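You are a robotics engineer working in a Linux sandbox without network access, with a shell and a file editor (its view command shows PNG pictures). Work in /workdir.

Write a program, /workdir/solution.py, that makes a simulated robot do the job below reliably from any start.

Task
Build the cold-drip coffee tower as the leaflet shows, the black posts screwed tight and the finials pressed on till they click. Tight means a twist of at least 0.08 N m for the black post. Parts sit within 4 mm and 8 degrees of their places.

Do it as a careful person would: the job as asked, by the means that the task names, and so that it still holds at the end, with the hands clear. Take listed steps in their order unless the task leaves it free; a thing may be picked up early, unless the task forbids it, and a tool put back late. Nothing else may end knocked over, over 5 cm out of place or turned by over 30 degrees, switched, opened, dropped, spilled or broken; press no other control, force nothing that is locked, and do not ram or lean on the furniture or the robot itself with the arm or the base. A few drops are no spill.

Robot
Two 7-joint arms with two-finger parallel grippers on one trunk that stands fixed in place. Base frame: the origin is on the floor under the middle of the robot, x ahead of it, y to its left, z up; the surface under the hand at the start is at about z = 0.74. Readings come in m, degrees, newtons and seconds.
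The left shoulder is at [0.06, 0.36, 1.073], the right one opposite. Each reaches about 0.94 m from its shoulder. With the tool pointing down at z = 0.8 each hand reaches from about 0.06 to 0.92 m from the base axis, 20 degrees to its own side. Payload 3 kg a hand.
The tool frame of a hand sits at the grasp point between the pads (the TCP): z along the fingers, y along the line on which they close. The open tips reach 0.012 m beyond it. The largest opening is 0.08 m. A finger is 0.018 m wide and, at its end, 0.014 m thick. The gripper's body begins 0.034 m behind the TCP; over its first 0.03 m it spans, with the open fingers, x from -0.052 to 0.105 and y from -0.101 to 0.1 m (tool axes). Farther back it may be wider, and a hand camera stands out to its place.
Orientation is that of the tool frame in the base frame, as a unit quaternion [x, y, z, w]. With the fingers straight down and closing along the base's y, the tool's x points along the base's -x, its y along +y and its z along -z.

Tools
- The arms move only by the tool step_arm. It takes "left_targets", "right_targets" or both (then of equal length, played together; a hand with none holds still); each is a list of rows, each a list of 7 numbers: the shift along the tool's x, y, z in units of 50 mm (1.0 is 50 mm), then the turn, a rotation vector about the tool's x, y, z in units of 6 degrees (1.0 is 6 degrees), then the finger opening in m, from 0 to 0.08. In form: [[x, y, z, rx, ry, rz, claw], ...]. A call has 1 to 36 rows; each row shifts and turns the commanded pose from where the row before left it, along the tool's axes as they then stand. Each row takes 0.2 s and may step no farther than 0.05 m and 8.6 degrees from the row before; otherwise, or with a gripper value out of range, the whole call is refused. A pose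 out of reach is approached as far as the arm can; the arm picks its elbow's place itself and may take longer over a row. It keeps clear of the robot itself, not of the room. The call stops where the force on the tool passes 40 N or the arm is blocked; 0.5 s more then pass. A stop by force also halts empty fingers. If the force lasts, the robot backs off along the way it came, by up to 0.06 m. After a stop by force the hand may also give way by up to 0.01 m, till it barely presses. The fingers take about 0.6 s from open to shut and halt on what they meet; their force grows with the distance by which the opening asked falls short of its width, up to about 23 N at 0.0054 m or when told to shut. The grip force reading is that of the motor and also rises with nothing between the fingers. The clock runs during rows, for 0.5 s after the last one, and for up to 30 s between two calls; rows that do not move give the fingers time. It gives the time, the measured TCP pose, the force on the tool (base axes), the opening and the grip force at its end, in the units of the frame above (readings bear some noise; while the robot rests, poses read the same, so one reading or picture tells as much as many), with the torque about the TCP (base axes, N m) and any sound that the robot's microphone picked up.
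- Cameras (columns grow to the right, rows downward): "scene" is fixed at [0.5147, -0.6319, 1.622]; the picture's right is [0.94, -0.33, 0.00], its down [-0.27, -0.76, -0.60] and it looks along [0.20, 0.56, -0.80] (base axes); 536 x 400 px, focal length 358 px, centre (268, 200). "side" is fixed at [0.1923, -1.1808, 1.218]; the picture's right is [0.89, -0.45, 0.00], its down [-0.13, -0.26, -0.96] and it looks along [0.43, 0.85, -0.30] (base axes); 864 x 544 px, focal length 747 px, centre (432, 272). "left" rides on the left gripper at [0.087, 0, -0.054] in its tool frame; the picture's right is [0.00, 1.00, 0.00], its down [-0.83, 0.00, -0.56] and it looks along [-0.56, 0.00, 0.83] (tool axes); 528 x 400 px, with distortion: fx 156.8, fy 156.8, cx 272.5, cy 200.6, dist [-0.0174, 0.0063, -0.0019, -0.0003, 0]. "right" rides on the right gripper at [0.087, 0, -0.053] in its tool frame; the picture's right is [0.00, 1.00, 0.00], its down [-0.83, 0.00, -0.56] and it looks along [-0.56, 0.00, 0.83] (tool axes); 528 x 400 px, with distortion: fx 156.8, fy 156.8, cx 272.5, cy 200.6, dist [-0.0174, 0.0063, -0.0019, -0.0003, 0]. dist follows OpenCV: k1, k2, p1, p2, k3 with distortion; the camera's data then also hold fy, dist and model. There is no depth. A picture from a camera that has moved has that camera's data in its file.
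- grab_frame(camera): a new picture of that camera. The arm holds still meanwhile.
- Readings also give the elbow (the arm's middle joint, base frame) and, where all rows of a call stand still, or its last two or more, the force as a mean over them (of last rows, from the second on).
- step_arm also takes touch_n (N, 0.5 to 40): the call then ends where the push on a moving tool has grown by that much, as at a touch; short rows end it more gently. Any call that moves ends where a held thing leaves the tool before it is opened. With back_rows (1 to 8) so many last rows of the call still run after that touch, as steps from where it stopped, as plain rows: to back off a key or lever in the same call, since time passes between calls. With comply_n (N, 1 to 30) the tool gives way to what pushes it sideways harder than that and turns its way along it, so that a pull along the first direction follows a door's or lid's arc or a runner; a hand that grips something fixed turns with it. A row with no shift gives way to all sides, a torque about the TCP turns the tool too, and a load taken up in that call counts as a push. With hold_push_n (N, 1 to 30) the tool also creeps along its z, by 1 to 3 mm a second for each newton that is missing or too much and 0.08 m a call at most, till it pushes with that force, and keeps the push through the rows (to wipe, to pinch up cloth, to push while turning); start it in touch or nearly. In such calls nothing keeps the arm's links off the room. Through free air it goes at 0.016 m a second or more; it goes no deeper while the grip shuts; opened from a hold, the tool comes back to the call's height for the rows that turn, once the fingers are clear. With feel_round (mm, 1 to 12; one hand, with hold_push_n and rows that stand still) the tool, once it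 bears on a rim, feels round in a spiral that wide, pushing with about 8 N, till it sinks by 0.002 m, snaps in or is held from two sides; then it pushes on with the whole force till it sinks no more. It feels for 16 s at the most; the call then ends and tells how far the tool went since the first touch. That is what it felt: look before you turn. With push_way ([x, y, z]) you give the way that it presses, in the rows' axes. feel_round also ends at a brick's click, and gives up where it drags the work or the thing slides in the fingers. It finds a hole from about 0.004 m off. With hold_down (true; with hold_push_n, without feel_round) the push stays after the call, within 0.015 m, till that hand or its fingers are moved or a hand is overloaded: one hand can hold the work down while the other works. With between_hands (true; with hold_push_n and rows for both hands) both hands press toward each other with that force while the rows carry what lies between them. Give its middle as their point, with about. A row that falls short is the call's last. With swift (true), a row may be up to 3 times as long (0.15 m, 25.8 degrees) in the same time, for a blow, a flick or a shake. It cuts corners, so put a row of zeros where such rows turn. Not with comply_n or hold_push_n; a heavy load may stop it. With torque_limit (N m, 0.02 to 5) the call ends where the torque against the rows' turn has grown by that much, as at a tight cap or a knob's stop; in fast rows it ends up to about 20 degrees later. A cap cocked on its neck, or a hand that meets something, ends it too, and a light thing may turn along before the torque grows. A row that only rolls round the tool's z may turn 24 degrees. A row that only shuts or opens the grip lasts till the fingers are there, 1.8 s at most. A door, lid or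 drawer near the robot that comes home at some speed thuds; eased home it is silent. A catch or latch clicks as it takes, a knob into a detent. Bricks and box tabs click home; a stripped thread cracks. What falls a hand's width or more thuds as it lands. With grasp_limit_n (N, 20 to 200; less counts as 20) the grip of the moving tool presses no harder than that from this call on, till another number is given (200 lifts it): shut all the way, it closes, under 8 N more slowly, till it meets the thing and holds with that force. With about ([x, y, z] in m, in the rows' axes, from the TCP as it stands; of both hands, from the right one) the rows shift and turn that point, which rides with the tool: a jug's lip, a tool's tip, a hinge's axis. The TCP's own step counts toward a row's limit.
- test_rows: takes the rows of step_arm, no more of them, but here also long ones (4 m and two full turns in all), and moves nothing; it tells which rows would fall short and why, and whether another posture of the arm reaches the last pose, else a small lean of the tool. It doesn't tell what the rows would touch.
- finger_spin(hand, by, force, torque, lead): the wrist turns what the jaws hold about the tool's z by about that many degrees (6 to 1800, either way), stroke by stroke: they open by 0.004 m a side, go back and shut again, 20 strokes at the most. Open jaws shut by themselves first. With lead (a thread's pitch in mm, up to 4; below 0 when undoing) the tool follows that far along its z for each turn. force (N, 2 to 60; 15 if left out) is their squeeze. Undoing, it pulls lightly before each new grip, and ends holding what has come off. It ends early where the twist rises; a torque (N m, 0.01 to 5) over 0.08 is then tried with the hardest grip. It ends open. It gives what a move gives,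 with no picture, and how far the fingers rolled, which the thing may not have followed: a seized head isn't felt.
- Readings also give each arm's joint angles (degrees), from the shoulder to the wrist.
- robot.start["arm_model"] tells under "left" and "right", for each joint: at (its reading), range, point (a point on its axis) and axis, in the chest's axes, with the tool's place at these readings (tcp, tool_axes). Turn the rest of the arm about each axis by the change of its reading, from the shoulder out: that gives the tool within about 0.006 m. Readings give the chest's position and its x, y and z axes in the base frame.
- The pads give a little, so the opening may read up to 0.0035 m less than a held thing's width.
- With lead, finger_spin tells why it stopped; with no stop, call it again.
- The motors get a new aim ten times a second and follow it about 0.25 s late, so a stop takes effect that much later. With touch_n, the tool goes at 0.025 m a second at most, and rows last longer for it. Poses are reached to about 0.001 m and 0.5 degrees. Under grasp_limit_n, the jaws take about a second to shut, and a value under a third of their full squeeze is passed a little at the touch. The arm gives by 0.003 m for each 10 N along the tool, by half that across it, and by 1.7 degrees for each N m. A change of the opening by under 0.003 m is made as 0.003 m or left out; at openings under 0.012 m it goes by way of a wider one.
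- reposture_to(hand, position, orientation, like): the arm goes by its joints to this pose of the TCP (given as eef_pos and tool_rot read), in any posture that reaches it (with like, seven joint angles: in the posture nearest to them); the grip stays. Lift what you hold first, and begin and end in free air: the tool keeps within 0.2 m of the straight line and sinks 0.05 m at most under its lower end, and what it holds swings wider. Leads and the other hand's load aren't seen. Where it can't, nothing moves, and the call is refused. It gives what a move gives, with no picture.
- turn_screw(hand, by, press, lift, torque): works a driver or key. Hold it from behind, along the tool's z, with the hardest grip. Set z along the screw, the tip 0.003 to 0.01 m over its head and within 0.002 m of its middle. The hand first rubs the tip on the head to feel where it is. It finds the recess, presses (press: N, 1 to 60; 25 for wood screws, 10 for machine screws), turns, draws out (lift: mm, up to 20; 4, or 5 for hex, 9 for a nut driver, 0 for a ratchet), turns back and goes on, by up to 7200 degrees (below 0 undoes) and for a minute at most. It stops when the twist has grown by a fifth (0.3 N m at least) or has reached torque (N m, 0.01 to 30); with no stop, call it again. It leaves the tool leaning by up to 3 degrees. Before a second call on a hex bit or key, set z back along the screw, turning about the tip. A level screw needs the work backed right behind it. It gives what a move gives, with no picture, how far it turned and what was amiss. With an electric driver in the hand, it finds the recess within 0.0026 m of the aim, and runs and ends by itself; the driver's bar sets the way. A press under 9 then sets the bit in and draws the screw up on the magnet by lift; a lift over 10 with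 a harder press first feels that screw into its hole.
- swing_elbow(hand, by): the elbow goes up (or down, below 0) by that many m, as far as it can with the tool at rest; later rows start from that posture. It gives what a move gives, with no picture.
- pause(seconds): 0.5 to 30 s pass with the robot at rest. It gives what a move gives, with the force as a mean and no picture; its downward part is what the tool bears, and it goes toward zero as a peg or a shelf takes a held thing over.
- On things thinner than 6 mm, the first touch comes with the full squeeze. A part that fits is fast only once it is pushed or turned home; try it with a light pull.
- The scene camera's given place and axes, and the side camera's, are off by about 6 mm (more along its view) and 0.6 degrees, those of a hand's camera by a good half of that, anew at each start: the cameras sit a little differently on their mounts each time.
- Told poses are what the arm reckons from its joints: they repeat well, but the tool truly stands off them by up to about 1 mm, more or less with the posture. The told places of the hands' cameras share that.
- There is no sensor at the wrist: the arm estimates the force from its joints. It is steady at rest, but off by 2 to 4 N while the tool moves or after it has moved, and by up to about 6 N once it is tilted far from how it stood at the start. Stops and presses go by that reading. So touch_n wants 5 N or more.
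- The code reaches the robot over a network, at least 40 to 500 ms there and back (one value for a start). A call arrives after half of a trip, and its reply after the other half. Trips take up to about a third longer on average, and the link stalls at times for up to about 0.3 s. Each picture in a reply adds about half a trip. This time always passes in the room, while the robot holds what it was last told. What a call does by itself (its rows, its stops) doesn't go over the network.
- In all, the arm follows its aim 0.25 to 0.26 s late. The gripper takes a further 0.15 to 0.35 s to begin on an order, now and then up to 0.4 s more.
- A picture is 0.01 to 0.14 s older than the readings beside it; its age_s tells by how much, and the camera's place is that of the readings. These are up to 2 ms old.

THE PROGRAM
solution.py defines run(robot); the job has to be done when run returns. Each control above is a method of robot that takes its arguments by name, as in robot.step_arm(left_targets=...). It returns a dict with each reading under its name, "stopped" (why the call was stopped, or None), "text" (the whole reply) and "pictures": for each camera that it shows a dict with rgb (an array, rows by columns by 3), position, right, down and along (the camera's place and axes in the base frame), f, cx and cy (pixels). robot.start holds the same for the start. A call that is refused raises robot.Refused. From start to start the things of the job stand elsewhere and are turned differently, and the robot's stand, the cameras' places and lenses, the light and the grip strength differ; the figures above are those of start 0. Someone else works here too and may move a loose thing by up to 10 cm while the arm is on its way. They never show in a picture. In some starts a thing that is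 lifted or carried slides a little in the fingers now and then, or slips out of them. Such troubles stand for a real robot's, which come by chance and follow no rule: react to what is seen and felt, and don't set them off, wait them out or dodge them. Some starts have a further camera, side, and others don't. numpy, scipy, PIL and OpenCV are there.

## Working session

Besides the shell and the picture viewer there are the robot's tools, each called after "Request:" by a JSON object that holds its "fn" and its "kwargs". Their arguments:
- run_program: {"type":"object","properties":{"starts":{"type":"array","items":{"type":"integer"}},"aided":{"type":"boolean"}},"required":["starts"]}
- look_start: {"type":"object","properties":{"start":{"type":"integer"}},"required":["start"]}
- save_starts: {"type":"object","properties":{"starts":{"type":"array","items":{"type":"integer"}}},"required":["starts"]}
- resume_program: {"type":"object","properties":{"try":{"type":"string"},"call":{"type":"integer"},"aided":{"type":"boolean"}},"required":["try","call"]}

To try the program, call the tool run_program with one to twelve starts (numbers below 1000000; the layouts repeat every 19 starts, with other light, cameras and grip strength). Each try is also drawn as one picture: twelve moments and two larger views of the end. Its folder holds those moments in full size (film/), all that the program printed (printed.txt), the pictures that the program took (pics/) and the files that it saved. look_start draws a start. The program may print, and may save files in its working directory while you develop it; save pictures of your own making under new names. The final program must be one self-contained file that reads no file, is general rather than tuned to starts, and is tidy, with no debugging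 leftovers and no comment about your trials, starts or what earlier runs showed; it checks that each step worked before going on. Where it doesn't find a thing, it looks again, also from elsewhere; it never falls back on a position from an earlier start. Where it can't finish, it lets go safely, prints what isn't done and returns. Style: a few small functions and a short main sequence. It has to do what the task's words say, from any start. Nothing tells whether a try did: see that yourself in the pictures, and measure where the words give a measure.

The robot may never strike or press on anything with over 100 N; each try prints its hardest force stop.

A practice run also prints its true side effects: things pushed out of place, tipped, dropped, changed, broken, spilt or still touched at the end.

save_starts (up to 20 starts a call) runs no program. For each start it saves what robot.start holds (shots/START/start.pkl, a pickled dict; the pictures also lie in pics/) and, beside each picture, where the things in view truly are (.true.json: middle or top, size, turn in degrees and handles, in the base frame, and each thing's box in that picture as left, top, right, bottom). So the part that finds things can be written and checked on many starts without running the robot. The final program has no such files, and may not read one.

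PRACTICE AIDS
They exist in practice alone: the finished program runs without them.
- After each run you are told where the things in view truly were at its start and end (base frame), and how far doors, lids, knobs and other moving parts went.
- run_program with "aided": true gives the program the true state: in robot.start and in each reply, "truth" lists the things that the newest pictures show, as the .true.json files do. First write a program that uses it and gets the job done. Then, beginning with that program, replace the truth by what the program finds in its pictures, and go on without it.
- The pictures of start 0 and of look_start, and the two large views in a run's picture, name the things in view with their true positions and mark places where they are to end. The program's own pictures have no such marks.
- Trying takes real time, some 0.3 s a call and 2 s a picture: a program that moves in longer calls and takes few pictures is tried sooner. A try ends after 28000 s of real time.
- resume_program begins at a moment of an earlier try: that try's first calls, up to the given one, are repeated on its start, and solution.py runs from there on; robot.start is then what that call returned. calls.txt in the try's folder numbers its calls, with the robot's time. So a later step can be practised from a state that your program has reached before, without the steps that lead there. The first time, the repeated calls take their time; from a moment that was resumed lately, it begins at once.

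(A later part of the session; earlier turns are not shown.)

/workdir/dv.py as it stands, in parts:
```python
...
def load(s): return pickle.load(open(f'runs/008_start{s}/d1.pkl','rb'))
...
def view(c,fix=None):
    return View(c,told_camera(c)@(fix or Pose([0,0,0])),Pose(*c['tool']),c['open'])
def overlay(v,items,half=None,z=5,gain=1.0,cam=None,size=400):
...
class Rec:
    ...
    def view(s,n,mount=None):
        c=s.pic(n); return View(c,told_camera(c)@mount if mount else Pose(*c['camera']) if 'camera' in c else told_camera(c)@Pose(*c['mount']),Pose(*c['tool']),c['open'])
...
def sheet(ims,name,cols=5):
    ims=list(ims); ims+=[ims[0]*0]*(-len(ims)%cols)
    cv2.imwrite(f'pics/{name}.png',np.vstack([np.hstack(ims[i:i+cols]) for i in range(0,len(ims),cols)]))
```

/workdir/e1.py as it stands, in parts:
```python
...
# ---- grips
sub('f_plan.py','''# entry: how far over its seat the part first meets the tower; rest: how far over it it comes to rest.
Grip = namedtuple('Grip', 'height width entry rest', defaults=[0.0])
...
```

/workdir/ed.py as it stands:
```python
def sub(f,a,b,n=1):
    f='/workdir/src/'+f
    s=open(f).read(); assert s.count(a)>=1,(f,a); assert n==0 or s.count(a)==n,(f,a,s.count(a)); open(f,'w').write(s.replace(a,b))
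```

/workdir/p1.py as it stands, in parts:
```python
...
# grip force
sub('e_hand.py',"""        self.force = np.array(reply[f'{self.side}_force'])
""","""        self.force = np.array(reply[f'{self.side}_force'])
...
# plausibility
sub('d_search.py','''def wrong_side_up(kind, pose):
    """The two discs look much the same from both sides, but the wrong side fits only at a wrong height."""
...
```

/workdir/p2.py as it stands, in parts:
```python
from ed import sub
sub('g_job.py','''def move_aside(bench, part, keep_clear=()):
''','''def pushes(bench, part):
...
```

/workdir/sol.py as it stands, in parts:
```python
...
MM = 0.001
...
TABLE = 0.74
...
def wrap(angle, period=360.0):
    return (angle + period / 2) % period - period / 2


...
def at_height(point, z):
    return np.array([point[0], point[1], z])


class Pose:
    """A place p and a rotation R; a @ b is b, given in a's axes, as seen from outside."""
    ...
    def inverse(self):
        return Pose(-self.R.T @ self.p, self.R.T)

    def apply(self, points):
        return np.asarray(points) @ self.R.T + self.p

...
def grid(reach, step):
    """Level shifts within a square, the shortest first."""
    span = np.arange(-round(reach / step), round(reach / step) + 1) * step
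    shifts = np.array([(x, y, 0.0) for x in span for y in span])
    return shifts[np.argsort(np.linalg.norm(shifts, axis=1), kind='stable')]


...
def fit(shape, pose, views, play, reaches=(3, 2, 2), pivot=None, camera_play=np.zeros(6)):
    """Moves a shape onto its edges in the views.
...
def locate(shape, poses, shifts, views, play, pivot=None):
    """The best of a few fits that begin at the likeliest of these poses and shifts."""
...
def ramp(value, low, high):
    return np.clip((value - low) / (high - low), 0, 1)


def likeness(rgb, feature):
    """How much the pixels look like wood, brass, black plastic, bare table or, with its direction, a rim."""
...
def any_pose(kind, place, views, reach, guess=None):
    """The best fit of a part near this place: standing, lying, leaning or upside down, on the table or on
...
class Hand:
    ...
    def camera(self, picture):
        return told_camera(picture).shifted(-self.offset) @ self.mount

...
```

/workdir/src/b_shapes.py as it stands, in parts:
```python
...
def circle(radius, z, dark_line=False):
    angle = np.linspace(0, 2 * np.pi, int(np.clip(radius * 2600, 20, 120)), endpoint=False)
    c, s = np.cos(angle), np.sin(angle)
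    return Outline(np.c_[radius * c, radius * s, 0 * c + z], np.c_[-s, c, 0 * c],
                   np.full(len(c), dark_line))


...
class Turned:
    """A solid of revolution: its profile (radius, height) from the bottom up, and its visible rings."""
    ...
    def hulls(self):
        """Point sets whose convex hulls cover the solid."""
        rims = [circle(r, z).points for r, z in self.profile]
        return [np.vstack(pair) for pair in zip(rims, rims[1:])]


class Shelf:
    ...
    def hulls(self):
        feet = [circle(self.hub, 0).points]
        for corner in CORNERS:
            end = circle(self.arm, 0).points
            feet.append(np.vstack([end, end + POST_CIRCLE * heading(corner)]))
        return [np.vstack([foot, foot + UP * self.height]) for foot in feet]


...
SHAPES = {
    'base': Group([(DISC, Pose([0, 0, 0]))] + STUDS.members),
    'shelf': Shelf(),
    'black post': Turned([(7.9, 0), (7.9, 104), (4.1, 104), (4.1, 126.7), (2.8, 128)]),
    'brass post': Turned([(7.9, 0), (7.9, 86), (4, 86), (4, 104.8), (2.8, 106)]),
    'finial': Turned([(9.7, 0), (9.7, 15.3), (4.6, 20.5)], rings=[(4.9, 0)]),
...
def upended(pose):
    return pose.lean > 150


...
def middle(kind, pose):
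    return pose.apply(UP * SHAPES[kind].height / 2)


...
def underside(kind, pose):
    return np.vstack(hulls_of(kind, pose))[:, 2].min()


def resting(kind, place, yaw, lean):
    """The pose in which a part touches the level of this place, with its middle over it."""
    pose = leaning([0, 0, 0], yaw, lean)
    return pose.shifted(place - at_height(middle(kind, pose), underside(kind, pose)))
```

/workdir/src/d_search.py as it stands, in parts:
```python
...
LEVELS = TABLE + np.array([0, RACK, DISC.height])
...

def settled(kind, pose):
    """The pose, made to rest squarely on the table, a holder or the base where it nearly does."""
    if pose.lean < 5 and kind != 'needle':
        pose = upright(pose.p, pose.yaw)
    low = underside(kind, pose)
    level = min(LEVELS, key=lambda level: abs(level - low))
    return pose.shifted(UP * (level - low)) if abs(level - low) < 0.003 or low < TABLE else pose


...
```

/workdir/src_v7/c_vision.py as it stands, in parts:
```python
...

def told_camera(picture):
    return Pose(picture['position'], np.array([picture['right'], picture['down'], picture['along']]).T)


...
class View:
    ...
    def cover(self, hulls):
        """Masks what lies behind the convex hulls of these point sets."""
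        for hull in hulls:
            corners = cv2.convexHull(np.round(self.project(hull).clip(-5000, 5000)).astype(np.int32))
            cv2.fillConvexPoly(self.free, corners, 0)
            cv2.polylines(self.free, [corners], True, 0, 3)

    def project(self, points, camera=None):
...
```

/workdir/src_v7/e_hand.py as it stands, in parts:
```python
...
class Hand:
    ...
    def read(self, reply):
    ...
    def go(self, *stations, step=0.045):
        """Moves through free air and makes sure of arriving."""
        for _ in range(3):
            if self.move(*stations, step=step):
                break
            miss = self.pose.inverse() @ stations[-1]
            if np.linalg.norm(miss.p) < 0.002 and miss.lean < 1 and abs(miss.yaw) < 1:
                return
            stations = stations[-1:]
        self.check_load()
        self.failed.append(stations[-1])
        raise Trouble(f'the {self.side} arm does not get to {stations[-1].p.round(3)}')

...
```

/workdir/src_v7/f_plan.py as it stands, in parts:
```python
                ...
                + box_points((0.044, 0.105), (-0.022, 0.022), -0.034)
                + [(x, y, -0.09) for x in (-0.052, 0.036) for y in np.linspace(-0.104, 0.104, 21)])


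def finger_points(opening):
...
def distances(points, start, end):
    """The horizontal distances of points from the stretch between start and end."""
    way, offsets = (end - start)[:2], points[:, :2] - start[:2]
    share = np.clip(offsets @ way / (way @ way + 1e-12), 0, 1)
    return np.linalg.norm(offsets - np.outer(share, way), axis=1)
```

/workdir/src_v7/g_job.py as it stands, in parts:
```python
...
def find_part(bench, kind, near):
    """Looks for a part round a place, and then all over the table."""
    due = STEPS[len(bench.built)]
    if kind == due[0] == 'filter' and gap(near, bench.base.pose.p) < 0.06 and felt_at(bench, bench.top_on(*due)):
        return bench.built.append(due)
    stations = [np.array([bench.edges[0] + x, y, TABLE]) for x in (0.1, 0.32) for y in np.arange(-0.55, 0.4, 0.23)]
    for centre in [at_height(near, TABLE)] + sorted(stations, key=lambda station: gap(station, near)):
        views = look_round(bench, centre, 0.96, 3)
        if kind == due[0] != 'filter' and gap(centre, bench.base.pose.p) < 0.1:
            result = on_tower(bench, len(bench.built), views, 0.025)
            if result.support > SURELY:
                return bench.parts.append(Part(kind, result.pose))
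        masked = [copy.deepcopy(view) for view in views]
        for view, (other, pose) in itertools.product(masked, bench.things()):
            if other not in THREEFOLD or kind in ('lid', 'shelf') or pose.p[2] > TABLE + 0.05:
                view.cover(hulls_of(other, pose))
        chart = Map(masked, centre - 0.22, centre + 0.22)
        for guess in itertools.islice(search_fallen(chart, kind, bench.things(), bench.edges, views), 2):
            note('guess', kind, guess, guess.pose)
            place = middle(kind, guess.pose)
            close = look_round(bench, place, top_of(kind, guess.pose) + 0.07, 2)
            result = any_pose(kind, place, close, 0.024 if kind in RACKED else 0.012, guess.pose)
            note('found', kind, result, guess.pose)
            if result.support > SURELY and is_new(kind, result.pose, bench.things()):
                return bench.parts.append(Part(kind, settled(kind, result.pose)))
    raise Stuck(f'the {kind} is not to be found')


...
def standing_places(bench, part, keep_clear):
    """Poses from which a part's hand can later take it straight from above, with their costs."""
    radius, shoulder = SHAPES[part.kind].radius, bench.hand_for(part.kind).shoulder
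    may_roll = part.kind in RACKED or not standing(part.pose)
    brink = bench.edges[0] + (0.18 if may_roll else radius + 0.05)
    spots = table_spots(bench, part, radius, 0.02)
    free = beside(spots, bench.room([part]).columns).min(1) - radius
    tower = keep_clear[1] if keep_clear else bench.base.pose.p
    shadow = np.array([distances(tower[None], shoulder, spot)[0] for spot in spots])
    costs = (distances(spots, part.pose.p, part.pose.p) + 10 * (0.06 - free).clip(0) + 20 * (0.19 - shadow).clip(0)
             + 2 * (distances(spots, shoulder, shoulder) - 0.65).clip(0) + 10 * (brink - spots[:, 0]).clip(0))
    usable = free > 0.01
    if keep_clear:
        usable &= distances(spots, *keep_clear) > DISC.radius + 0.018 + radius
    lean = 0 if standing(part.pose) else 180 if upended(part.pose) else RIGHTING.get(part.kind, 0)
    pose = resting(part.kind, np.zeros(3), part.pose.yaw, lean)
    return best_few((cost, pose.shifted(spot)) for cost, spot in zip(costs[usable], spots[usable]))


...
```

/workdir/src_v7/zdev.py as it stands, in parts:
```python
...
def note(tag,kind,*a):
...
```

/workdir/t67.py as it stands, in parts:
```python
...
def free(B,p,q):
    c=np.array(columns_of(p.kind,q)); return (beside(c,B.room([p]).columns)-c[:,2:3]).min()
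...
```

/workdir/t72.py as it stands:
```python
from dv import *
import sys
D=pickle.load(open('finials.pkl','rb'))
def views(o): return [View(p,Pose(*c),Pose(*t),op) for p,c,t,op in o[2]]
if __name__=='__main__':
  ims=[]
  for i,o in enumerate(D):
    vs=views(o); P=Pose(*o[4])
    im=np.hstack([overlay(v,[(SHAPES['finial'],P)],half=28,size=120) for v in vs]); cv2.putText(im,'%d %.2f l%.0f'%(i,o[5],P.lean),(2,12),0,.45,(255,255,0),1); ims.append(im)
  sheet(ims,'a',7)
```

View /workdir/pics/a.png

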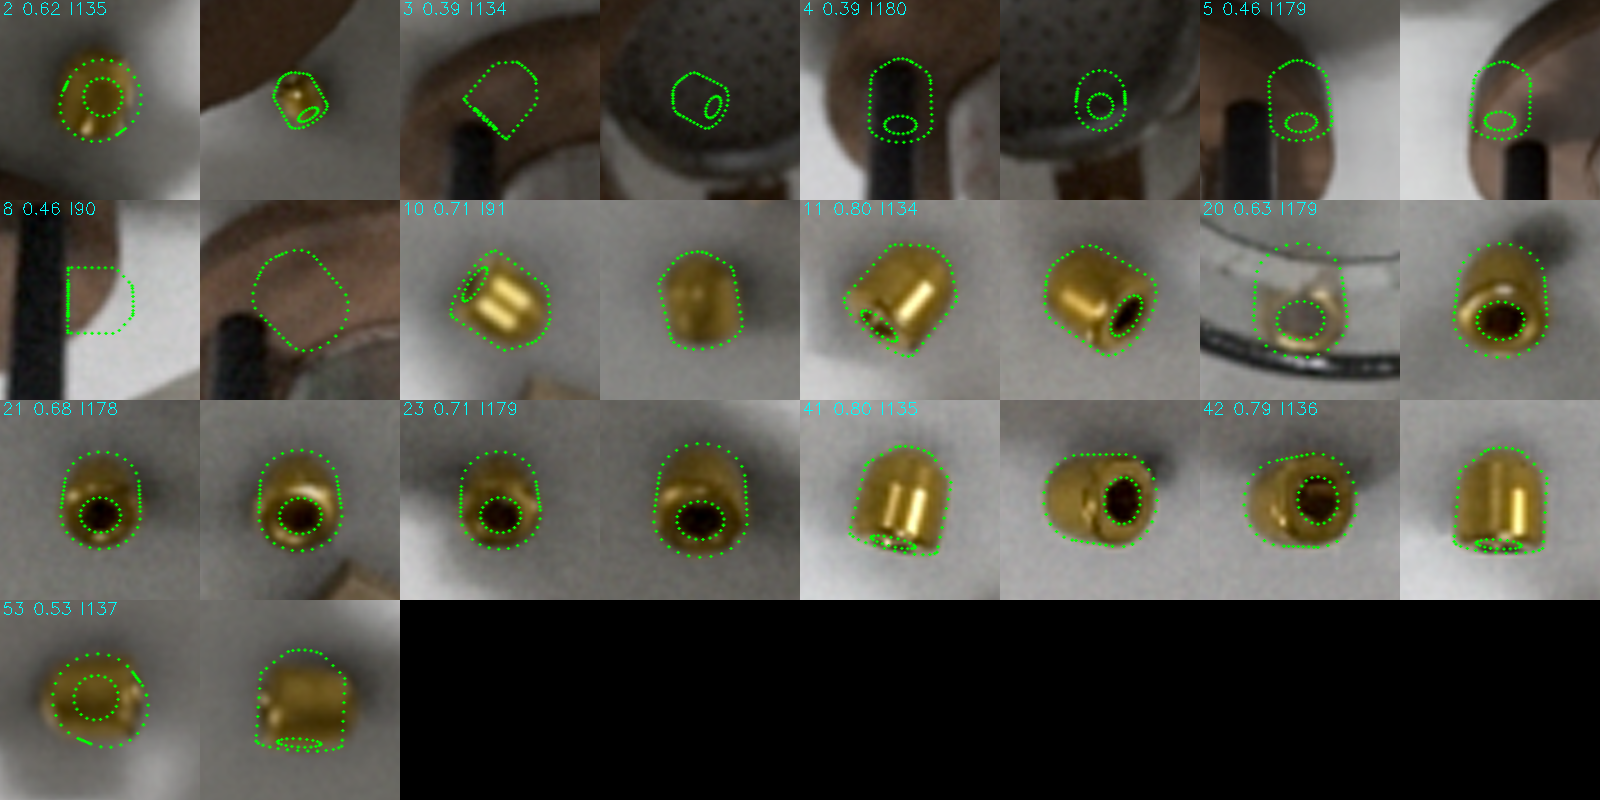

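```bash
cd /workdir; cat > t74.py <<'E'
from t72 import *
ims=[]
for i in [int(a) for a in sys.argv[1:]]:
    o=D[i]; vs=views(o); G=Pose(*o[3]); place=at_height(middle('finial',G),TABLE); res=[]
    for lean in (0,90,112,135,180):
        for yaw in (range(0,360,15) if 0<lean<180 else [0]):
            r=locate(SHAPES['finial'],[resting('finial',place,yaw,lean)],grid(0.012,0.0015),vs,[.002,.002,.001,0 if 0<lean<180 else 3,3,4]); res.append(r)
    res.sort(key=lambda r:-r.support)
    print(i,[('%.2f'%r.support,round(r.pose.lean),round(r.pose.yaw)) for r in res[:7]])
    for r in res[:1]:
        im=np.hstack([overlay(v,[(SHAPES['finial'],r.pose)],half=22,size=260,gain=1.5) for v in vs]); cv2.putText(im,'%d %.2f l%.0f'%(i,r.support,r.pose.lean),(2,14),0,.55,(255,255,0),1); ims.append(im)
sheet(ims,'a',3)
E
OMP_NUM_THREADS=1 python t74.py 51 52 53 54 55 2 1 59 45
```

```text
51 [('0.68', 89, 46), ('0.58', 90, 58), ('0.57', 113, 32), ('0.56', 112, 43), ('0.53', 112, 0), ('0.51', 1, 0), ('0.51', 90, 119)]
52 [('0.69', 92, 43), ('0.60', 113, 31), ('0.59', 92, 34), ('0.56', 135, 75), ('0.56', 1, 0), ('0.56', 113, 44), ('0.56', 90, 58)]
53 [('0.64', 90, 45), ('0.58', 90, 58), ('0.58', 112, 47), ('0.57', 111, 30), ('0.56', 111, 58), ('0.53', 135, 61), ('0.53', 134, 135)]
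54 [('0.65', 92, 33), ('0.64', 91, 42), ('0.60', 111, 45), ('0.57', 111, 29), ('0.57', 91, -148), ('0.55', 90, -15), ('0.54', 1, 0)]
55 [('0.64', 91, 43), ('0.62', 91, 32), ('0.58', 112, 30), ('0.58', 112, 45), ('0.55', 91, -148), ('0.55', 134, 60), ('0.55', 111, 58)]
2 [('0.63', 112, 16), ('0.63', 112, 29), ('0.62', 135, -133), ('0.61', 90, 45), ('0.61', 135, -121), ('0.60', 112, 44), ('0.60', 112, 60)]
1 [('0.67', 1, 0), ('0.63', 112, -136), ('0.62', 111, -149), ('0.60', 135, -105), ('0.59', 112, -121), ('0.59', 135, -135), ('0.59', 110, 134)]
59 [('0.77', 178, 0), ('0.73', 1, 0), ('0.68', 90, -135), ('0.67', 90, -165), ('0.66', 90, -151), ('0.65', 111, -165), ('0.64', 112, -150)]
45 [('0.80', 91, -134), ('0.72', 90, -123), ('0.72', 112, -134), ('0.66', 112, -122), ('0.62', 89, -148), ('0.60', 134, -151), ('0.59', 113, -148)]
```

View /workdir/pics/a.png

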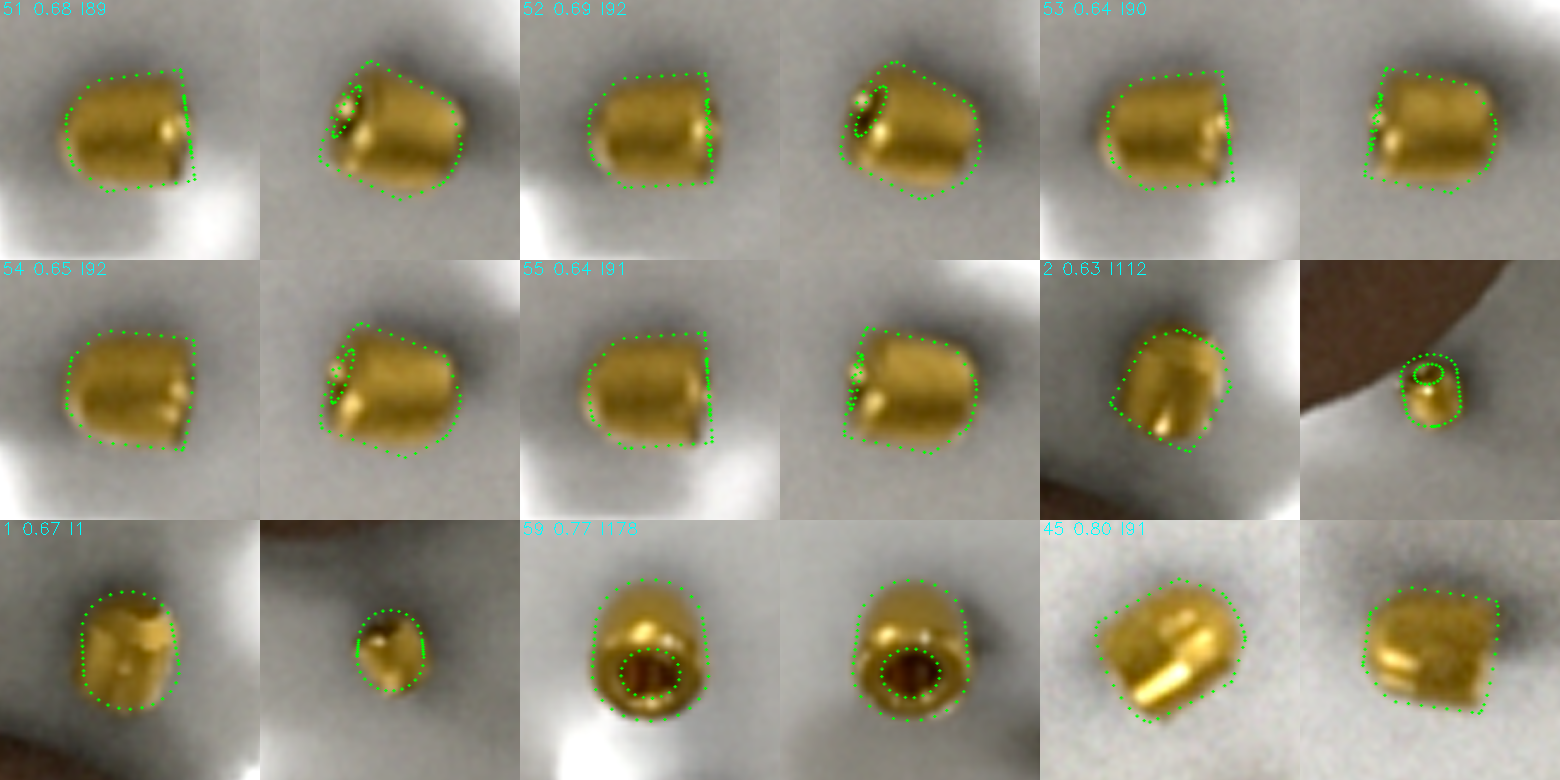

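```bash
cd /workdir; cat > t75.py <<'E'
from t72 import *
from scipy import optimize
good=[0,9,10,11,13,15,18,21,23,27,28,31,35,36,38,41,42,43,44,45,47,49,51,52,53,54,56,57,59,60]
data=[]
for i in good:
    o=D[i]; vs=views(o); G=Pose(*o[3]); place=at_height(middle('finial',G),TABLE)
    if i in(51,52,53,54): P=locate(SHAPES['finial'],[resting('finial',place,44,90)],grid(0.012,0.0015),vs,[.002,.002,.001,0,3,4]).pose
    elif i==59: P=locate(SHAPES['finial'],[resting('finial',place,0,180)],grid(0.012,0.0015),vs,[.002,.002,.001,1,1,0]).pose
    else: P=any_pose('finial',place,vs,0.012,G).pose
    data.append((P,vs))
def sc(prof,rings,show=True):
    sh=Turned(prof,rings); s=np.array([fit(sh,P,vs,[.002,.002,.001,1,2,3]).support for P,vs in data]); L=np.array([P.lean for P,_ in data])
    if show: print(prof,rings,'%.3f'%s.mean(),' '.join('%.3f'%s[(L>a)&(L<b)].mean() for a,b in((-1,30),(60,110),(120,150),(160,190))))
    return s.mean()
sc([(9.7,0),(9.7,15.3),(4.6,20.5)],[(4.9,0)])
for c in(0.8,1.5,2.2):
  for r in (9.3,9.7): sc([(r-c,0),(r,c),(r,15.3),(4.6,20.5)],[(4.9,0)])
for b in (4.2,4.6,5.3): sc([(8.2,0),(9.7,1.5),(9.7,15.3),(4.6,20.5)],[(b,0)])
for z,r,h in((14.5,4.6,20.5),(16,4.6,20.5),(15.3,3.8,20.5),(15.3,5.4,20.5),(15.3,4.6,21),(15.3,4.6,20)): sc([(8.2,0),(9.7,1.5),(9.7,z),(r,h)],[(4.9,0)])
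E
OMP_NUM_THREADS=1 python t75.py
```

```text
[(9.7, 0), (9.7, 15.3), (4.6, 20.5)] [(4.9, 0)] 0.785 0.911 0.756 0.802 0.718
[(8.5, 0), (9.3, 0.8), (9.3, 15.3), (4.6, 20.5)] [(4.9, 0)] 0.730 0.798 0.710 0.776 0.685
[(8.899999999999999, 0), (9.7, 0.8), (9.7, 15.3), (4.6, 20.5)] [(4.9, 0)] 0.781 0.914 0.748 0.825 0.699
[(7.800000000000001, 0), (9.3, 1.5), (9.3, 15.3), (4.6, 20.5)] [(4.9, 0)] 0.703 0.738 0.693 0.740 0.673
[(8.2, 0), (9.7, 1.5), (9.7, 15.3), (4.6, 20.5)] [(4.9, 0)] 0.763 0.890 0.734 0.816 0.673
[(7.1000000000000005, 0), (9.3, 2.2), (9.3, 15.3), (4.6, 20.5)] [(4.9, 0)] 0.669 0.685 0.659 0.698 0.667
[(7.499999999999999, 0), (9.7, 2.2), (9.7, 15.3), (4.6, 20.5)] [(4.9, 0)] 0.728 0.839 0.703 0.780 0.648
[(8.2, 0), (9.7, 1.5), (9.7, 15.3), (4.6, 20.5)] [(4.2, 0)] 0.762 0.890 0.736 0.779 0.683
[(8.2, 0), (9.7, 1.5), (9.7, 15.3), (4.6, 20.5)] [(4.6, 0)] 0.763 0.890 0.733 0.804 0.683
[(8.2, 0), (9.7, 1.5), (9.7, 15.3), (4.6, 20.5)] [(5.3, 0)] 0.757 0.890 0.732 0.807 0.646
[(8.2, 0), (9.7, 1.5), (9.7, 14.5), (4.6, 20.5)] [(4.9, 0)] 0.754 0.835 0.734 0.804 0.692
[(8.2, 0), (9.7, 1.5), (9.7, 16), (4.6, 20.5)] [(4.9, 0)] 0.762 0.909 0.733 0.819 0.642
[(8.2, 0), (9.7, 1.5), (9.7, 15.3), (3.8, 20.5)] [(4.9, 0)] 0.752 0.890 0.719 0.791 0.673
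[(8.2, 0), (9.7, 1.5), (9.7, 15.3), (5.4, 20.5)] [(4.9, 0)] 0.770 0.890 0.743 0.836 0.673
[(8.2, 0), (9.7, 1.5), (9.7, 15.3), (4.6, 21)] [(4.9, 0)] 0.770 0.890 0.744 0.834 0.673
[(8.2, 0), (9.7, 1.5), (9.7, 15.3), (4.6, 20)] [(4.9, 0)] 0.748 0.890 0.711 0.793 0.673
```

```bash
cd /workdir; sed -i '/^sc(\[/,$d' t75.py; cat >> t75.py <<'E'
x=np.array([.5,9.7,15.3,4.6,20.5,4.9])
def f(x,show=False): c,r,z,t,h,b=x; return sc([(r-c,0),(r,c),(r,z),(t,h)],[(b,0)],show)
best=f(x)
for it in range(3):
    for k,d in enumerate((.4,.15,.4,.4,.3,.2)):
        for s in(1,-1):
            while True:
                y=x.copy(); y[k]+=s*d
                if y[0]<0.05: break
                v=f(y)
                if v>best+1e-4: x,best=y,v
                else: break
    f(x.round(2),True)
c,r,z,t,h,b=x.round(2); sc([(r,0),(r,z),(t,h)],[(b,0)])
E
OMP_NUM_THREADS=1 python t75.py | sed 's/np.float64//g'
```

```text
[((9.6), 0), ((9.7), (0.1)), ((9.7), (14.5)), ((4.6), (20.2))] [((4.9), 0)] 0.792 0.909 0.763 0.794 0.744
[((9.6), 0), ((9.7), (0.1)), ((9.7), (14.5)), ((4.6), (20.2))] [((4.9), 0)] 0.792 0.909 0.763 0.794 0.744
[((9.6), 0), ((9.7), (0.1)), ((9.7), (14.5)), ((4.6), (20.2))] [((4.9), 0)] 0.792 0.909 0.763 0.794 0.744
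[((9.7), 0), ((9.7), (14.5)), ((4.6), (20.2))] [((4.9), 0)] 0.793 0.912 0.764 0.790 0.743
```

```bash
cd /workdir; cp src_v7/d_search.py src/d_search.py; cp src_v7/b_shapes.py src/b_shapes.py; python - <<'E'
from ed import sub
sub('d_search.py',"""def settled(kind, pose):
""","""def bore_mismatch(pose, view):
    \"\"\"The share of a finial's picture that is dark where its bore is not, or light where it is.\"\"\"
    shape, (body, bore) = SHAPES['finial'], np.zeros((2, *view.free.shape), np.uint8)
    fill(body, view.project(pose.apply(np.vstack(shape.hulls()))), 1)
    if pose.inverse().apply(view.camera.p)[2] < 0:
        fill(bore, view.project(pose.apply(circle(*shape.rings[0]).points)), 1)
    inside = ndimage.binary_erosion(body & view.free, iterations=2)
    green = view.picture['rgb'][inside][:, 1]
    return np.mean((green < 0.5 * np.percentile(green, 70)) != bore[inside]) if len(green) else 0


def finial_pose(rough, views):
    \"\"\"A finial's outline is much the same on its foot, side, cone and top: tries them all, and heeds its bore.\"\"\"
    level = min(LEVELS, key=lambda level: abs(level - underside('finial', rough.pose)))
    place = at_height(middle('finial', rough.pose), level)
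    results = [locate(SHAPES['finial'], [resting('finial', place, yaw, lean)], grid(0.004, MM), views,
                      [0.002, 0.002, 0.001, 1, 3, 4])
               for lean in (0, 90, 135, 180) for yaw in range(0, 360, 15 if lean % 180 else 360)]
    return max([rough] + results, key=lambda result: result.support - sum(bore_mismatch(result.pose, v) for v in views))


def settled(kind, pose):
""")
sub('c_vision.py',"""        for hull in hulls:
            corners = cv2.convexHull(np.round(self.project(hull).clip(-5000, 5000)).astype(np.int32))
            cv2.fillConvexPoly(self.free, corners, 0)
            cv2.polylines(self.free, [corners], True, 0, 3)
""","""        for hull in hulls:
            cv2.polylines(self.free, [fill(self.free, self.project(hull), 0)], True, 0, 3)
""")
sub('c_vision.py',"""def told_camera(picture):
""","""def fill(mask, uv, value):
    \"\"\"Paints the convex hull of these pixels, and gives its corners.\"\"\"
    corners = cv2.convexHull(np.round(uv.clip(-5000, 5000)).astype(np.int32))
    cv2.fillConvexPoly(mask, corners, value)
    return corners


def told_camera(picture):
""")
E
sh build.sh; cat > t73.py <<'E'
from t72 import *
ims=[]
sel=[int(a) for a in sys.argv[1:]] or [i for i in range(len(D)) if i not in(3,4,5,8)]
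for i in sel:
    o=D[i]; vs=views(o); G=Pose(*o[3]); t0=time.time()
    q=any_pose('finial',middle('finial',G),vs,0.012,G); r=finial_pose(q,vs); P=r.pose
    if abs(P.lean-q.pose.lean)>10 or abs(wrap(P.yaw-q.pose.yaw))>15 and 20<P.lean<160 or len(sys.argv)>1:
        print(i,o[0],o[1],'was %.2f l%.0f mis %.2f now %.2f l%.0f mis %.2f under %.1f %.1fs'%(q.support,q.pose.lean,sum(bore_mismatch(q.pose,v) for v in vs),r.support,P.lean,sum(bore_mismatch(P,v) for v in vs),(underside('finial',P)-TABLE)*1e3,time.time()-t0))
        im=np.hstack([overlay(v,[(SHAPES['finial'],P)],half=22,size=200,gain=1.3) for v in vs]); cv2.putText(im,'%d %.2f l%.0f'%(i,r.support,P.lean),(2,14),0,.55,(255,255,0),1); ims.append(im)
sheet(ims,'a',4)
E
OMP_NUM_THREADS=1 python t73.py
```

```text
2 013_start57 107 was 0.61 l90 mis 0.17 now 0.59 l0 mis 0.15 under 0.2 2.5s
6 013_start64 140 was 0.49 l0 mis 0.93 now 0.47 l89 mis 0.60 under 19.0 2.5s
11 015_start114 75 was 0.65 l91 mis 0.11 now 0.81 l134 mis 0.13 under -0.1 2.5s
12 015_start114 81 was 0.61 l94 mis 0.21 now 0.55 l91 mis 0.09 under -0.2 2.4s
20 016_start160 72 was 0.63 l179 mis 0.31 now 0.53 l90 mis 0.15 under 0.9 2.6s
41 020_start1009 25 was 0.68 l89 mis 0.23 now 0.82 l135 mis 0.10 under 0.1 2.4s
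42 020_start1009 30 was 0.64 l90 mis 0.26 now 0.81 l136 mis 0.12 under -0.1 2.5s
51 021_start196 81 was 0.55 l1 mis 0.00 now 0.67 l90 mis 0.05 under 1.1 2.6s
52 021_start196 87 was 0.57 l1 mis 0.00 now 0.69 l92 mis 0.07 under 0.6 2.6s
53 021_start196 93 was 0.51 l0 mis 0.00 now 0.64 l90 mis 0.01 under 0.7 2.4s
54 021_start196 107 was 0.57 l1 mis 0.00 now 0.64 l90 mis 0.02 under 0.4 2.2s
55 021_start196 121 was 0.53 l91 mis 0.08 now 0.66 l92 mis 0.07 under 0.8 2.3s
59 021_start197 80 was 0.85 l1 mis 0.41 now 0.76 l178 mis 0.15 under -0.9 2.6s
```

View /workdir/pics/a.png

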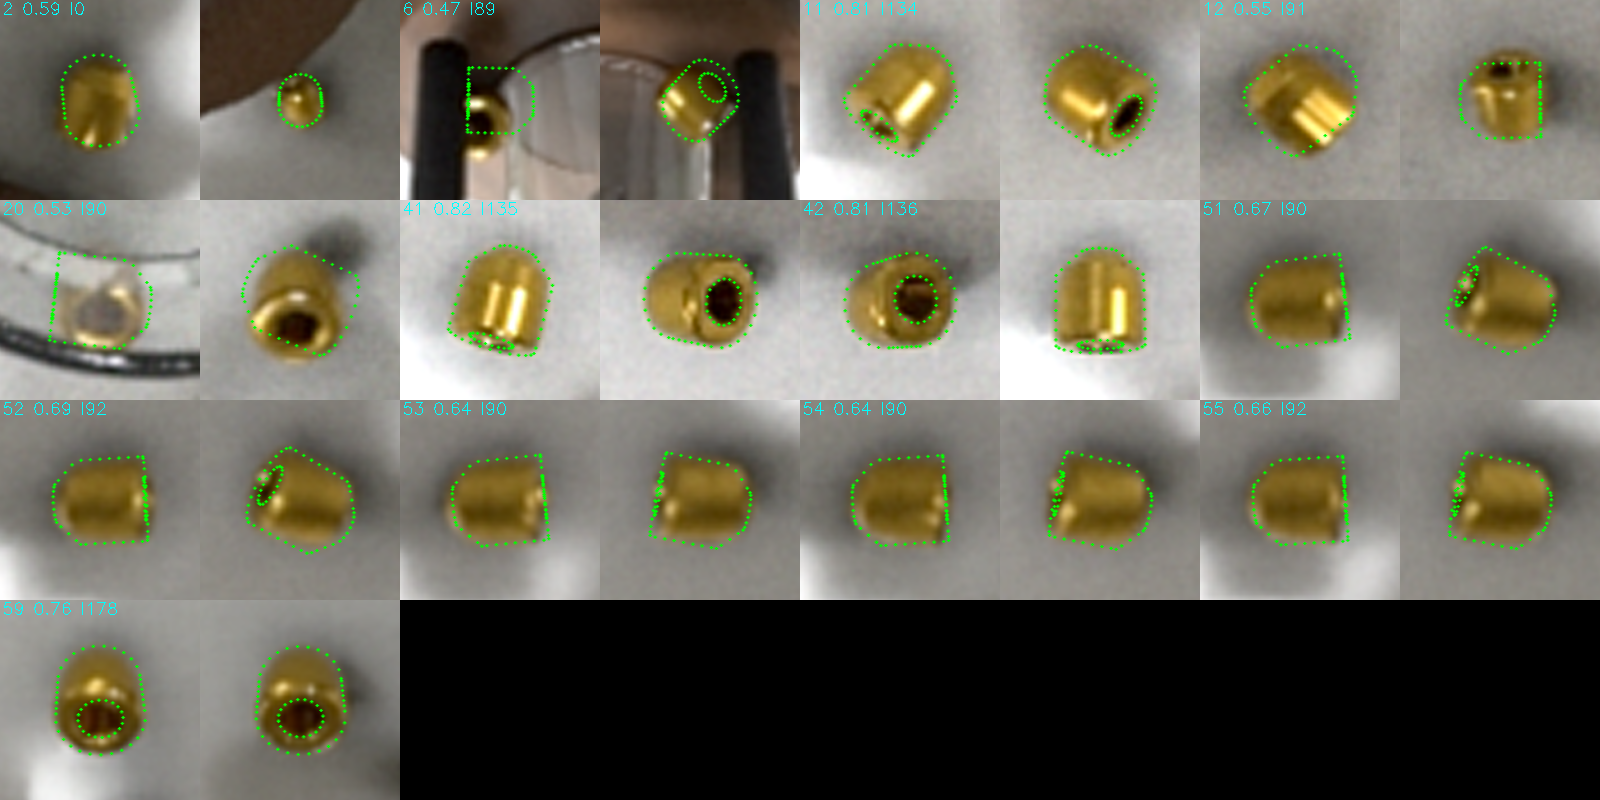

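```bash
cd /workdir; cat > t76.py <<'E'
from t72 import *
import os
# cache candidates
if not os.path.exists('fc.pkl'):
    C={}
    for i,o in enumerate(D):
        if i in(3,4,5,8): continue
        vs=views(o); G=Pose(*o[3]); rough=any_pose('finial',middle('finial',G),vs,0.012,G)
        level = min(LEVELS, key=lambda level: abs(level - underside('finial', rough.pose)))
        place = at_height(middle('finial', rough.pose), level)
        res=[rough]+[locate(SHAPES['finial'], [resting('finial', place, yaw, lean)], grid(0.004, MM), vs,[0.002, 0.002, 0.001, 1, 3, 4]) for lean in (0, 90, 135, 180) for yaw in range(0, 360, 15 if lean % 180 else 360)]
        C[i]=[(r.pose.p,r.pose.R,r.support) for r in res]
    pickle.dump(C,open('fc.pkl','wb'))
C=pickle.load(open('fc.pkl','rb'))
def mask(pose,view):
    shape=SHAPES['finial']; body=np.zeros(view.free.shape,np.uint8)
    fill(body, view.project(pose.apply(np.vstack(shape.hulls()))), 1)
    whole=body.copy()
    if pose.inverse().apply(view.camera.p)[2] < 0: fill(body, view.project(pose.apply(circle(*shape.rings[0]).points)), 0)
    return body,whole
def observed(view,rough,dark):
    rgb=view.rgb; b,w=mask(rough,view); g=rgb[...,1]
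    return likeness(rgb,'brass')*ramp(g/np.percentile(g[w>0],70),dark-.1,dark+.1), w.sum()
TRUE={1:90,2:90,10:90,11:135,12:90,20:180,21:180,22:90,23:180,41:135,42:135,51:90,52:90,53:90,54:90,55:90,59:180}
for dark in (.35,.5):
  M={}
  for i in C:
    vs=views(D[i]); R=[Pose(p,r) for p,r,s in C[i]]; obs=[observed(v,R[0],dark) for v in vs]
    M[i]=np.array([np.mean([np.sum(mask(P,v)[0]*(2*o-1)*v.free)/a for v,(o,a) in zip(vs,obs)]) for P in R])
  for k in (.5,1,2,4):
    out=[];marg=[]
    for i in C:
        s=np.array([c[2] for c in C[i]])+k*M[i]; R=[Pose(p,r) for p,r,_ in C[i]]; P=R[s.argmax()]
        t=TRUE.get(i,45*round(Pose(*D[i][4]).lean/45))
        other=[x for x,Q in zip(s,R) if Q.R[:,2]@P.R[:,2]<0.8]; marg.append((s.max()-max(other))/(1+k))
        if abs(P.lean-t)>20 or i not in TRUE and P.R[:,2]@Pose(*D[i][4]).R[:,2]<.9 or i in(12,): out.append((i,round(P.lean),round(P.yaw)))
    print(dark,k,out,'margins',np.percentile(marg,[5,15,50]).round(3))
print([(i,round(Pose(*D[i][4]).yaw)) for i in(10,12,22)])
E
OMP_NUM_THREADS=1 python t76.py
```

```text
0.35 0.5 [(1, 1, 0), (6, 136, -120), (12, 94, -9), (59, 1, 0)] margins [0.04 0.07 0.12]
0.35 1 [(1, 1, 0), (6, 136, -120), (12, 94, -9), (22, 0, 0), (59, 1, 0)] margins [0.03 0.06 0.11]
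0.35 2 [(1, 1, 0), (6, 136, -120), (10, 0, 0), (12, 94, -9), (22, 0, 0), (59, 1, 0)] margins [0.02 0.04 0.1 ]
0.35 4 [(1, 1, 0), (6, 136, -120), (10, 0, 0), (12, 94, -9), (22, 0, 0), (59, 1, 0)] margins [0.01 0.03 0.08]
0.5 0.5 [(1, 1, 0), (6, 136, -120), (12, 94, -9), (59, 1, 0)] margins [0.04 0.07 0.13]
0.5 1 [(1, 1, 0), (6, 136, -120), (12, 94, -9), (22, 0, 0), (59, 1, 0)] margins [0.02 0.07 0.12]
0.5 2 [(1, 1, 0), (6, 136, -120), (10, 0, 0), (12, 94, -9), (22, 0, 0)] margins [0.02 0.05 0.11]
0.5 4 [(6, 136, -120), (10, 0, 0), (12, 94, -9), (22, 0, 0)] margins [0.02 0.03 0.09]
[(10, 168), (12, -15), (22, -160)]
```

```bash
cd /workdir; sed -i '/^for dark in/,$d' t76.py; cat >> t76.py <<'E'
M={};B={}
for i in C:
    vs=views(D[i]); R=[Pose(p,r) for p,r,s in C[i]]; obs=[likeness(v.rgb,'brass') for v in vs]
    M[i]=np.array([np.mean([(2*o-1)[(mask(P,v)[1]&v.free)>0].sum()/mask(R[0],v)[1].sum() for v,o in zip(vs,obs)]) for P in R])
    B[i]=np.array([np.mean([bore_mismatch(P,v) for v in vs]) for P in R])
for k in (0,.3,.6,1):
  for m in (0.8,1,1.25,1.5,2):
    out=[];marg=[]
    for i in C:
        s=np.array([c[2] for c in C[i]])+k*M[i]-m*B[i]; R=[Pose(p,r) for p,r,_ in C[i]]; P=R[s.argmax()]
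        t=TRUE.get(i,45*round(Pose(*D[i][4]).lean/45))
        other=[x for x,Q in zip(s,R) if Q.R[:,2]@P.R[:,2]<0.8]; marg.append((s.max()-max(other)))
        if abs(P.lean-t)>20 or (i not in TRUE or i in(10,12)) and P.R[:,2]@Pose(*D[i][4]).R[:,2]<.9: out.append((i,round(P.lean),round(P.yaw)))
    print(k,m,out,'margins',np.percentile(marg,[5,15,50]).round(3))
E
OMP_NUM_THREADS=1 python t76.py
```

```text
0 0.8 [(1, 1, 0), (6, 136, -120)] margins [0.01 0.08 0.18]
0 1 [(1, 1, 0), (6, 89, -32)] margins [0.02 0.08 0.19]
0 1.25 [(1, 1, 0), (6, 89, -32), (12, 91, -107)] margins [0.01 0.07 0.2 ]
0 1.5 [(1, 1, 0), (6, 89, -32), (12, 91, -107), (20, 90, -179)] margins [0.03 0.08 0.21]
0 2 [(1, 1, 0), (2, 0, 0), (6, 89, -32), (12, 91, -107), (20, 90, -179)] margins [0.02 0.07 0.23]
0.3 0.8 [(1, 1, 0), (6, 136, -120)] margins [0.05 0.09 0.2 ]
0.3 1 [(1, 1, 0), (6, 136, -120)] margins [0.04 0.09 0.21]
0.3 1.25 [(1, 1, 0), (6, 136, -120)] margins [0.03 0.1  0.23]
0.3 1.5 [(1, 1, 0), (6, 136, -120), (20, 90, -179)] margins [0.03 0.09 0.24]
0.3 2 [(1, 1, 0), (6, 136, -120), (12, 91, -107), (20, 90, -179)] margins [0.03 0.09 0.24]
0.6 0.8 [(1, 1, 0), (6, 136, -120), (59, 1, 0)] margins [0.06 0.11 0.23]
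0.6 1 [(1, 1, 0), (6, 136, -120)] margins [0.05 0.12 0.23]
0.6 1.25 [(1, 1, 0), (6, 136, -120)] margins [0.04 0.12 0.25]
0.6 1.5 [(1, 1, 0), (6, 136, -120)] margins [0.03 0.12 0.26]
0.6 2 [(1, 1, 0), (6, 136, -120), (20, 90, -179)] margins [0.02 0.11 0.26]
1 0.8 [(1, 1, 0), (6, 136, -120), (22, 0, 0), (59, 1, 0)] margins [0.06 0.14 0.25]
1 1 [(1, 1, 0), (6, 136, -120), (22, 0, 0)] margins [0.06 0.14 0.26]
1 1.25 [(1, 1, 0), (6, 136, -120)] margins [0.05 0.14 0.27]
1 1.5 [(1, 1, 0), (6, 136, -120)] margins [0.04 0.15 0.27]
1 2 [(1, 1, 0), (6, 136, -120), (20, 90, -179)] margins [0.01 0.14 0.28]
```

```bash
cd /workdir; python - <<'E'
from ed import sub
import re
s=open('src/d_search.py').read()
a=s.index('def bore_mismatch'); b=s.index('def settled')
s=s[:a]+'''def finial_look(pose, view):
    """How well the view shows brass where a finial would be, and darkness in its bore alone."""
    shape, (body, bore) = SHAPES['finial'], np.zeros((2, *view.free.shape), np.uint8)
    fill(body, view.project(pose.apply(np.vstack(shape.hulls()))), 1)
    if pose.inverse().apply(view.camera.p)[2] < 0:
        fill(bore, view.project(pose.apply(circle(*shape.rings[0]).points)), 1)
    inside = ndimage.binary_erosion(body & view.free, iterations=2)
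    if not inside.any():
        return 0
    green = view.picture['rgb'][inside][:, 1]
    brass = likeness(view.picture['rgb'][body > 0][None] / view.white, 'brass')
    return np.mean(brass) + 1.25 * np.mean((green < 0.5 * np.percentile(green, 70)) == bore[inside])


def finial_pose(rough, views):
    """A finial's outline is much the same on its foot, side, cone and top, so all are tried and colours count too."""
    level = min(LEVELS, key=lambda level: abs(level - underside('finial', rough.pose)))
    place = at_height(middle('finial', rough.pose), level)
    results = [locate(SHAPES['finial'], [resting('finial', place, yaw, lean)], grid(0.004, MM), views,
                      [0.002, 0.002, 0.001, 1, 3, 4])
               for lean in (0, 90, 135, 180) for yaw in range(0, 360, 15 if lean % 180 else 360)]
    return max([rough] + results,
               key=lambda result: result.support + np.mean([finial_look(result.pose, view) for view in views]))


'''+s[b:]
open('src/d_search.py','w').write(s)
sub('g_job.py',"""            note('found', kind, result, guess.pose)
""","""            result = finial_pose(result, close) if kind == 'finial' else result
            note('found', kind, result, guess.pose)
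""")
sub('g_job.py',"""    costs = (distances(spots, part.pose.p, part.pose.p) + 10 * (0.06 - free).clip(0) + 20 * (0.19 - shadow).clip(0)
             + 2 * (distances(spots, shoulder, shoulder) - 0.65).clip(0) + 10 * (brink - spots[:, 0]).clip(0))
    usable = free > 0.01
""","""    way, wanted = distances(spots, part.pose.p, part.pose.p), 0.14 if upended(part.pose) else 0.06
    costs = (way + 10 * (wanted - free).clip(0) + 20 * (0.19 - shadow).clip(0)
             + 2 * (distances(spots, shoulder, shoulder) - 0.65).clip(0) + 10 * (brink - spots[:, 0]).clip(0))
    usable = (free > 0.01) & (way >= 0.07 * upended(part.pose))
""")
sub('f_plan.py',"""                + [(x, y, -0.09) for x in (-0.052, 0.036) for y in np.linspace(-0.104, 0.104, 21)])
""","""                + [(x, y, -0.09) for x in (-0.052, 0.036) for y in np.linspace(-0.104, 0.104, 21)]
                + [(x, y, z) for x in (-0.032, 0.032) for y in np.linspace(-0.09, -0.04, 6) for z in (-0.125, -0.15)])
""")
sub('e_hand.py',"""            if np.linalg.norm(miss.p) < 0.002 and miss.lean < 1 and abs(miss.yaw) < 1:
                return
""","""            if np.linalg.norm(miss.p) < 0.002 and miss.lean < 1 and abs(miss.yaw) < 1:
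                return
            if np.linalg.norm(self.force) > 12:
                break
""")
E
sh build.sh; sed -i 's/mis %.2f/look %.2f/g; s/sum(bore_mismatch(q.pose,v) for v in vs)/np.mean([finial_look(q.pose,v) for v in vs])/; s/sum(bore_mismatch(P,v) for v in vs)/np.mean([finial_look(P,v) for v in vs])/' t73.py; OMP_NUM_THREADS=1 python t73.py; python t70.py | grep -A7 '^60[56]' | grep -v '^ \?\[' 
```

```text
2 013_start57 107 was 0.61 l90 look 1.95 now 0.59 l0 look 2.01 under 0.2 2.1s
6 013_start64 140 was 0.49 l0 look 1.18 now 0.49 l136 look 1.45 under 21.2 2.1s
11 015_start114 75 was 0.65 l91 look 1.96 now 0.81 l134 look 1.93 under -0.1 2.4s
41 020_start1009 25 was 0.68 l89 look 1.83 now 0.82 l135 look 1.93 under 0.1 2.4s
42 020_start1009 30 was 0.64 l90 look 1.82 now 0.81 l136 look 1.92 under -0.1 2.6s
51 021_start196 81 was 0.55 l1 look 2.01 now 0.67 l90 look 2.04 under 1.1 2.5s
52 021_start196 87 was 0.57 l1 look 2.03 now 0.69 l92 look 2.02 under 0.6 2.4s
53 021_start196 93 was 0.51 l0 look 1.99 now 0.64 l90 look 2.05 under 0.7 2.4s
54 021_start196 107 was 0.57 l1 look 2.03 now 0.64 l90 look 2.07 under 0.4 2.2s
55 021_start196 121 was 0.53 l91 look 1.98 now 0.66 l92 look 2.02 under 0.8 2.4s
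59 021_start197 80 was 0.85 l1 look 1.74 now 0.76 l178 look 1.89 under -0.9 2.4s
605 [ 688. -235.  812.] F [ 1. -7.  0.] T [62. 11. 24.]
--
606 [ 690. -234.  800.] F [ 0. -8. 11.] T [214.  15.  17.]
```

```bash
cd /workdir; python sm.py 21 | cut -c1-220 | grep -v '^ *$' | head -120
```

```text
(no output)
```

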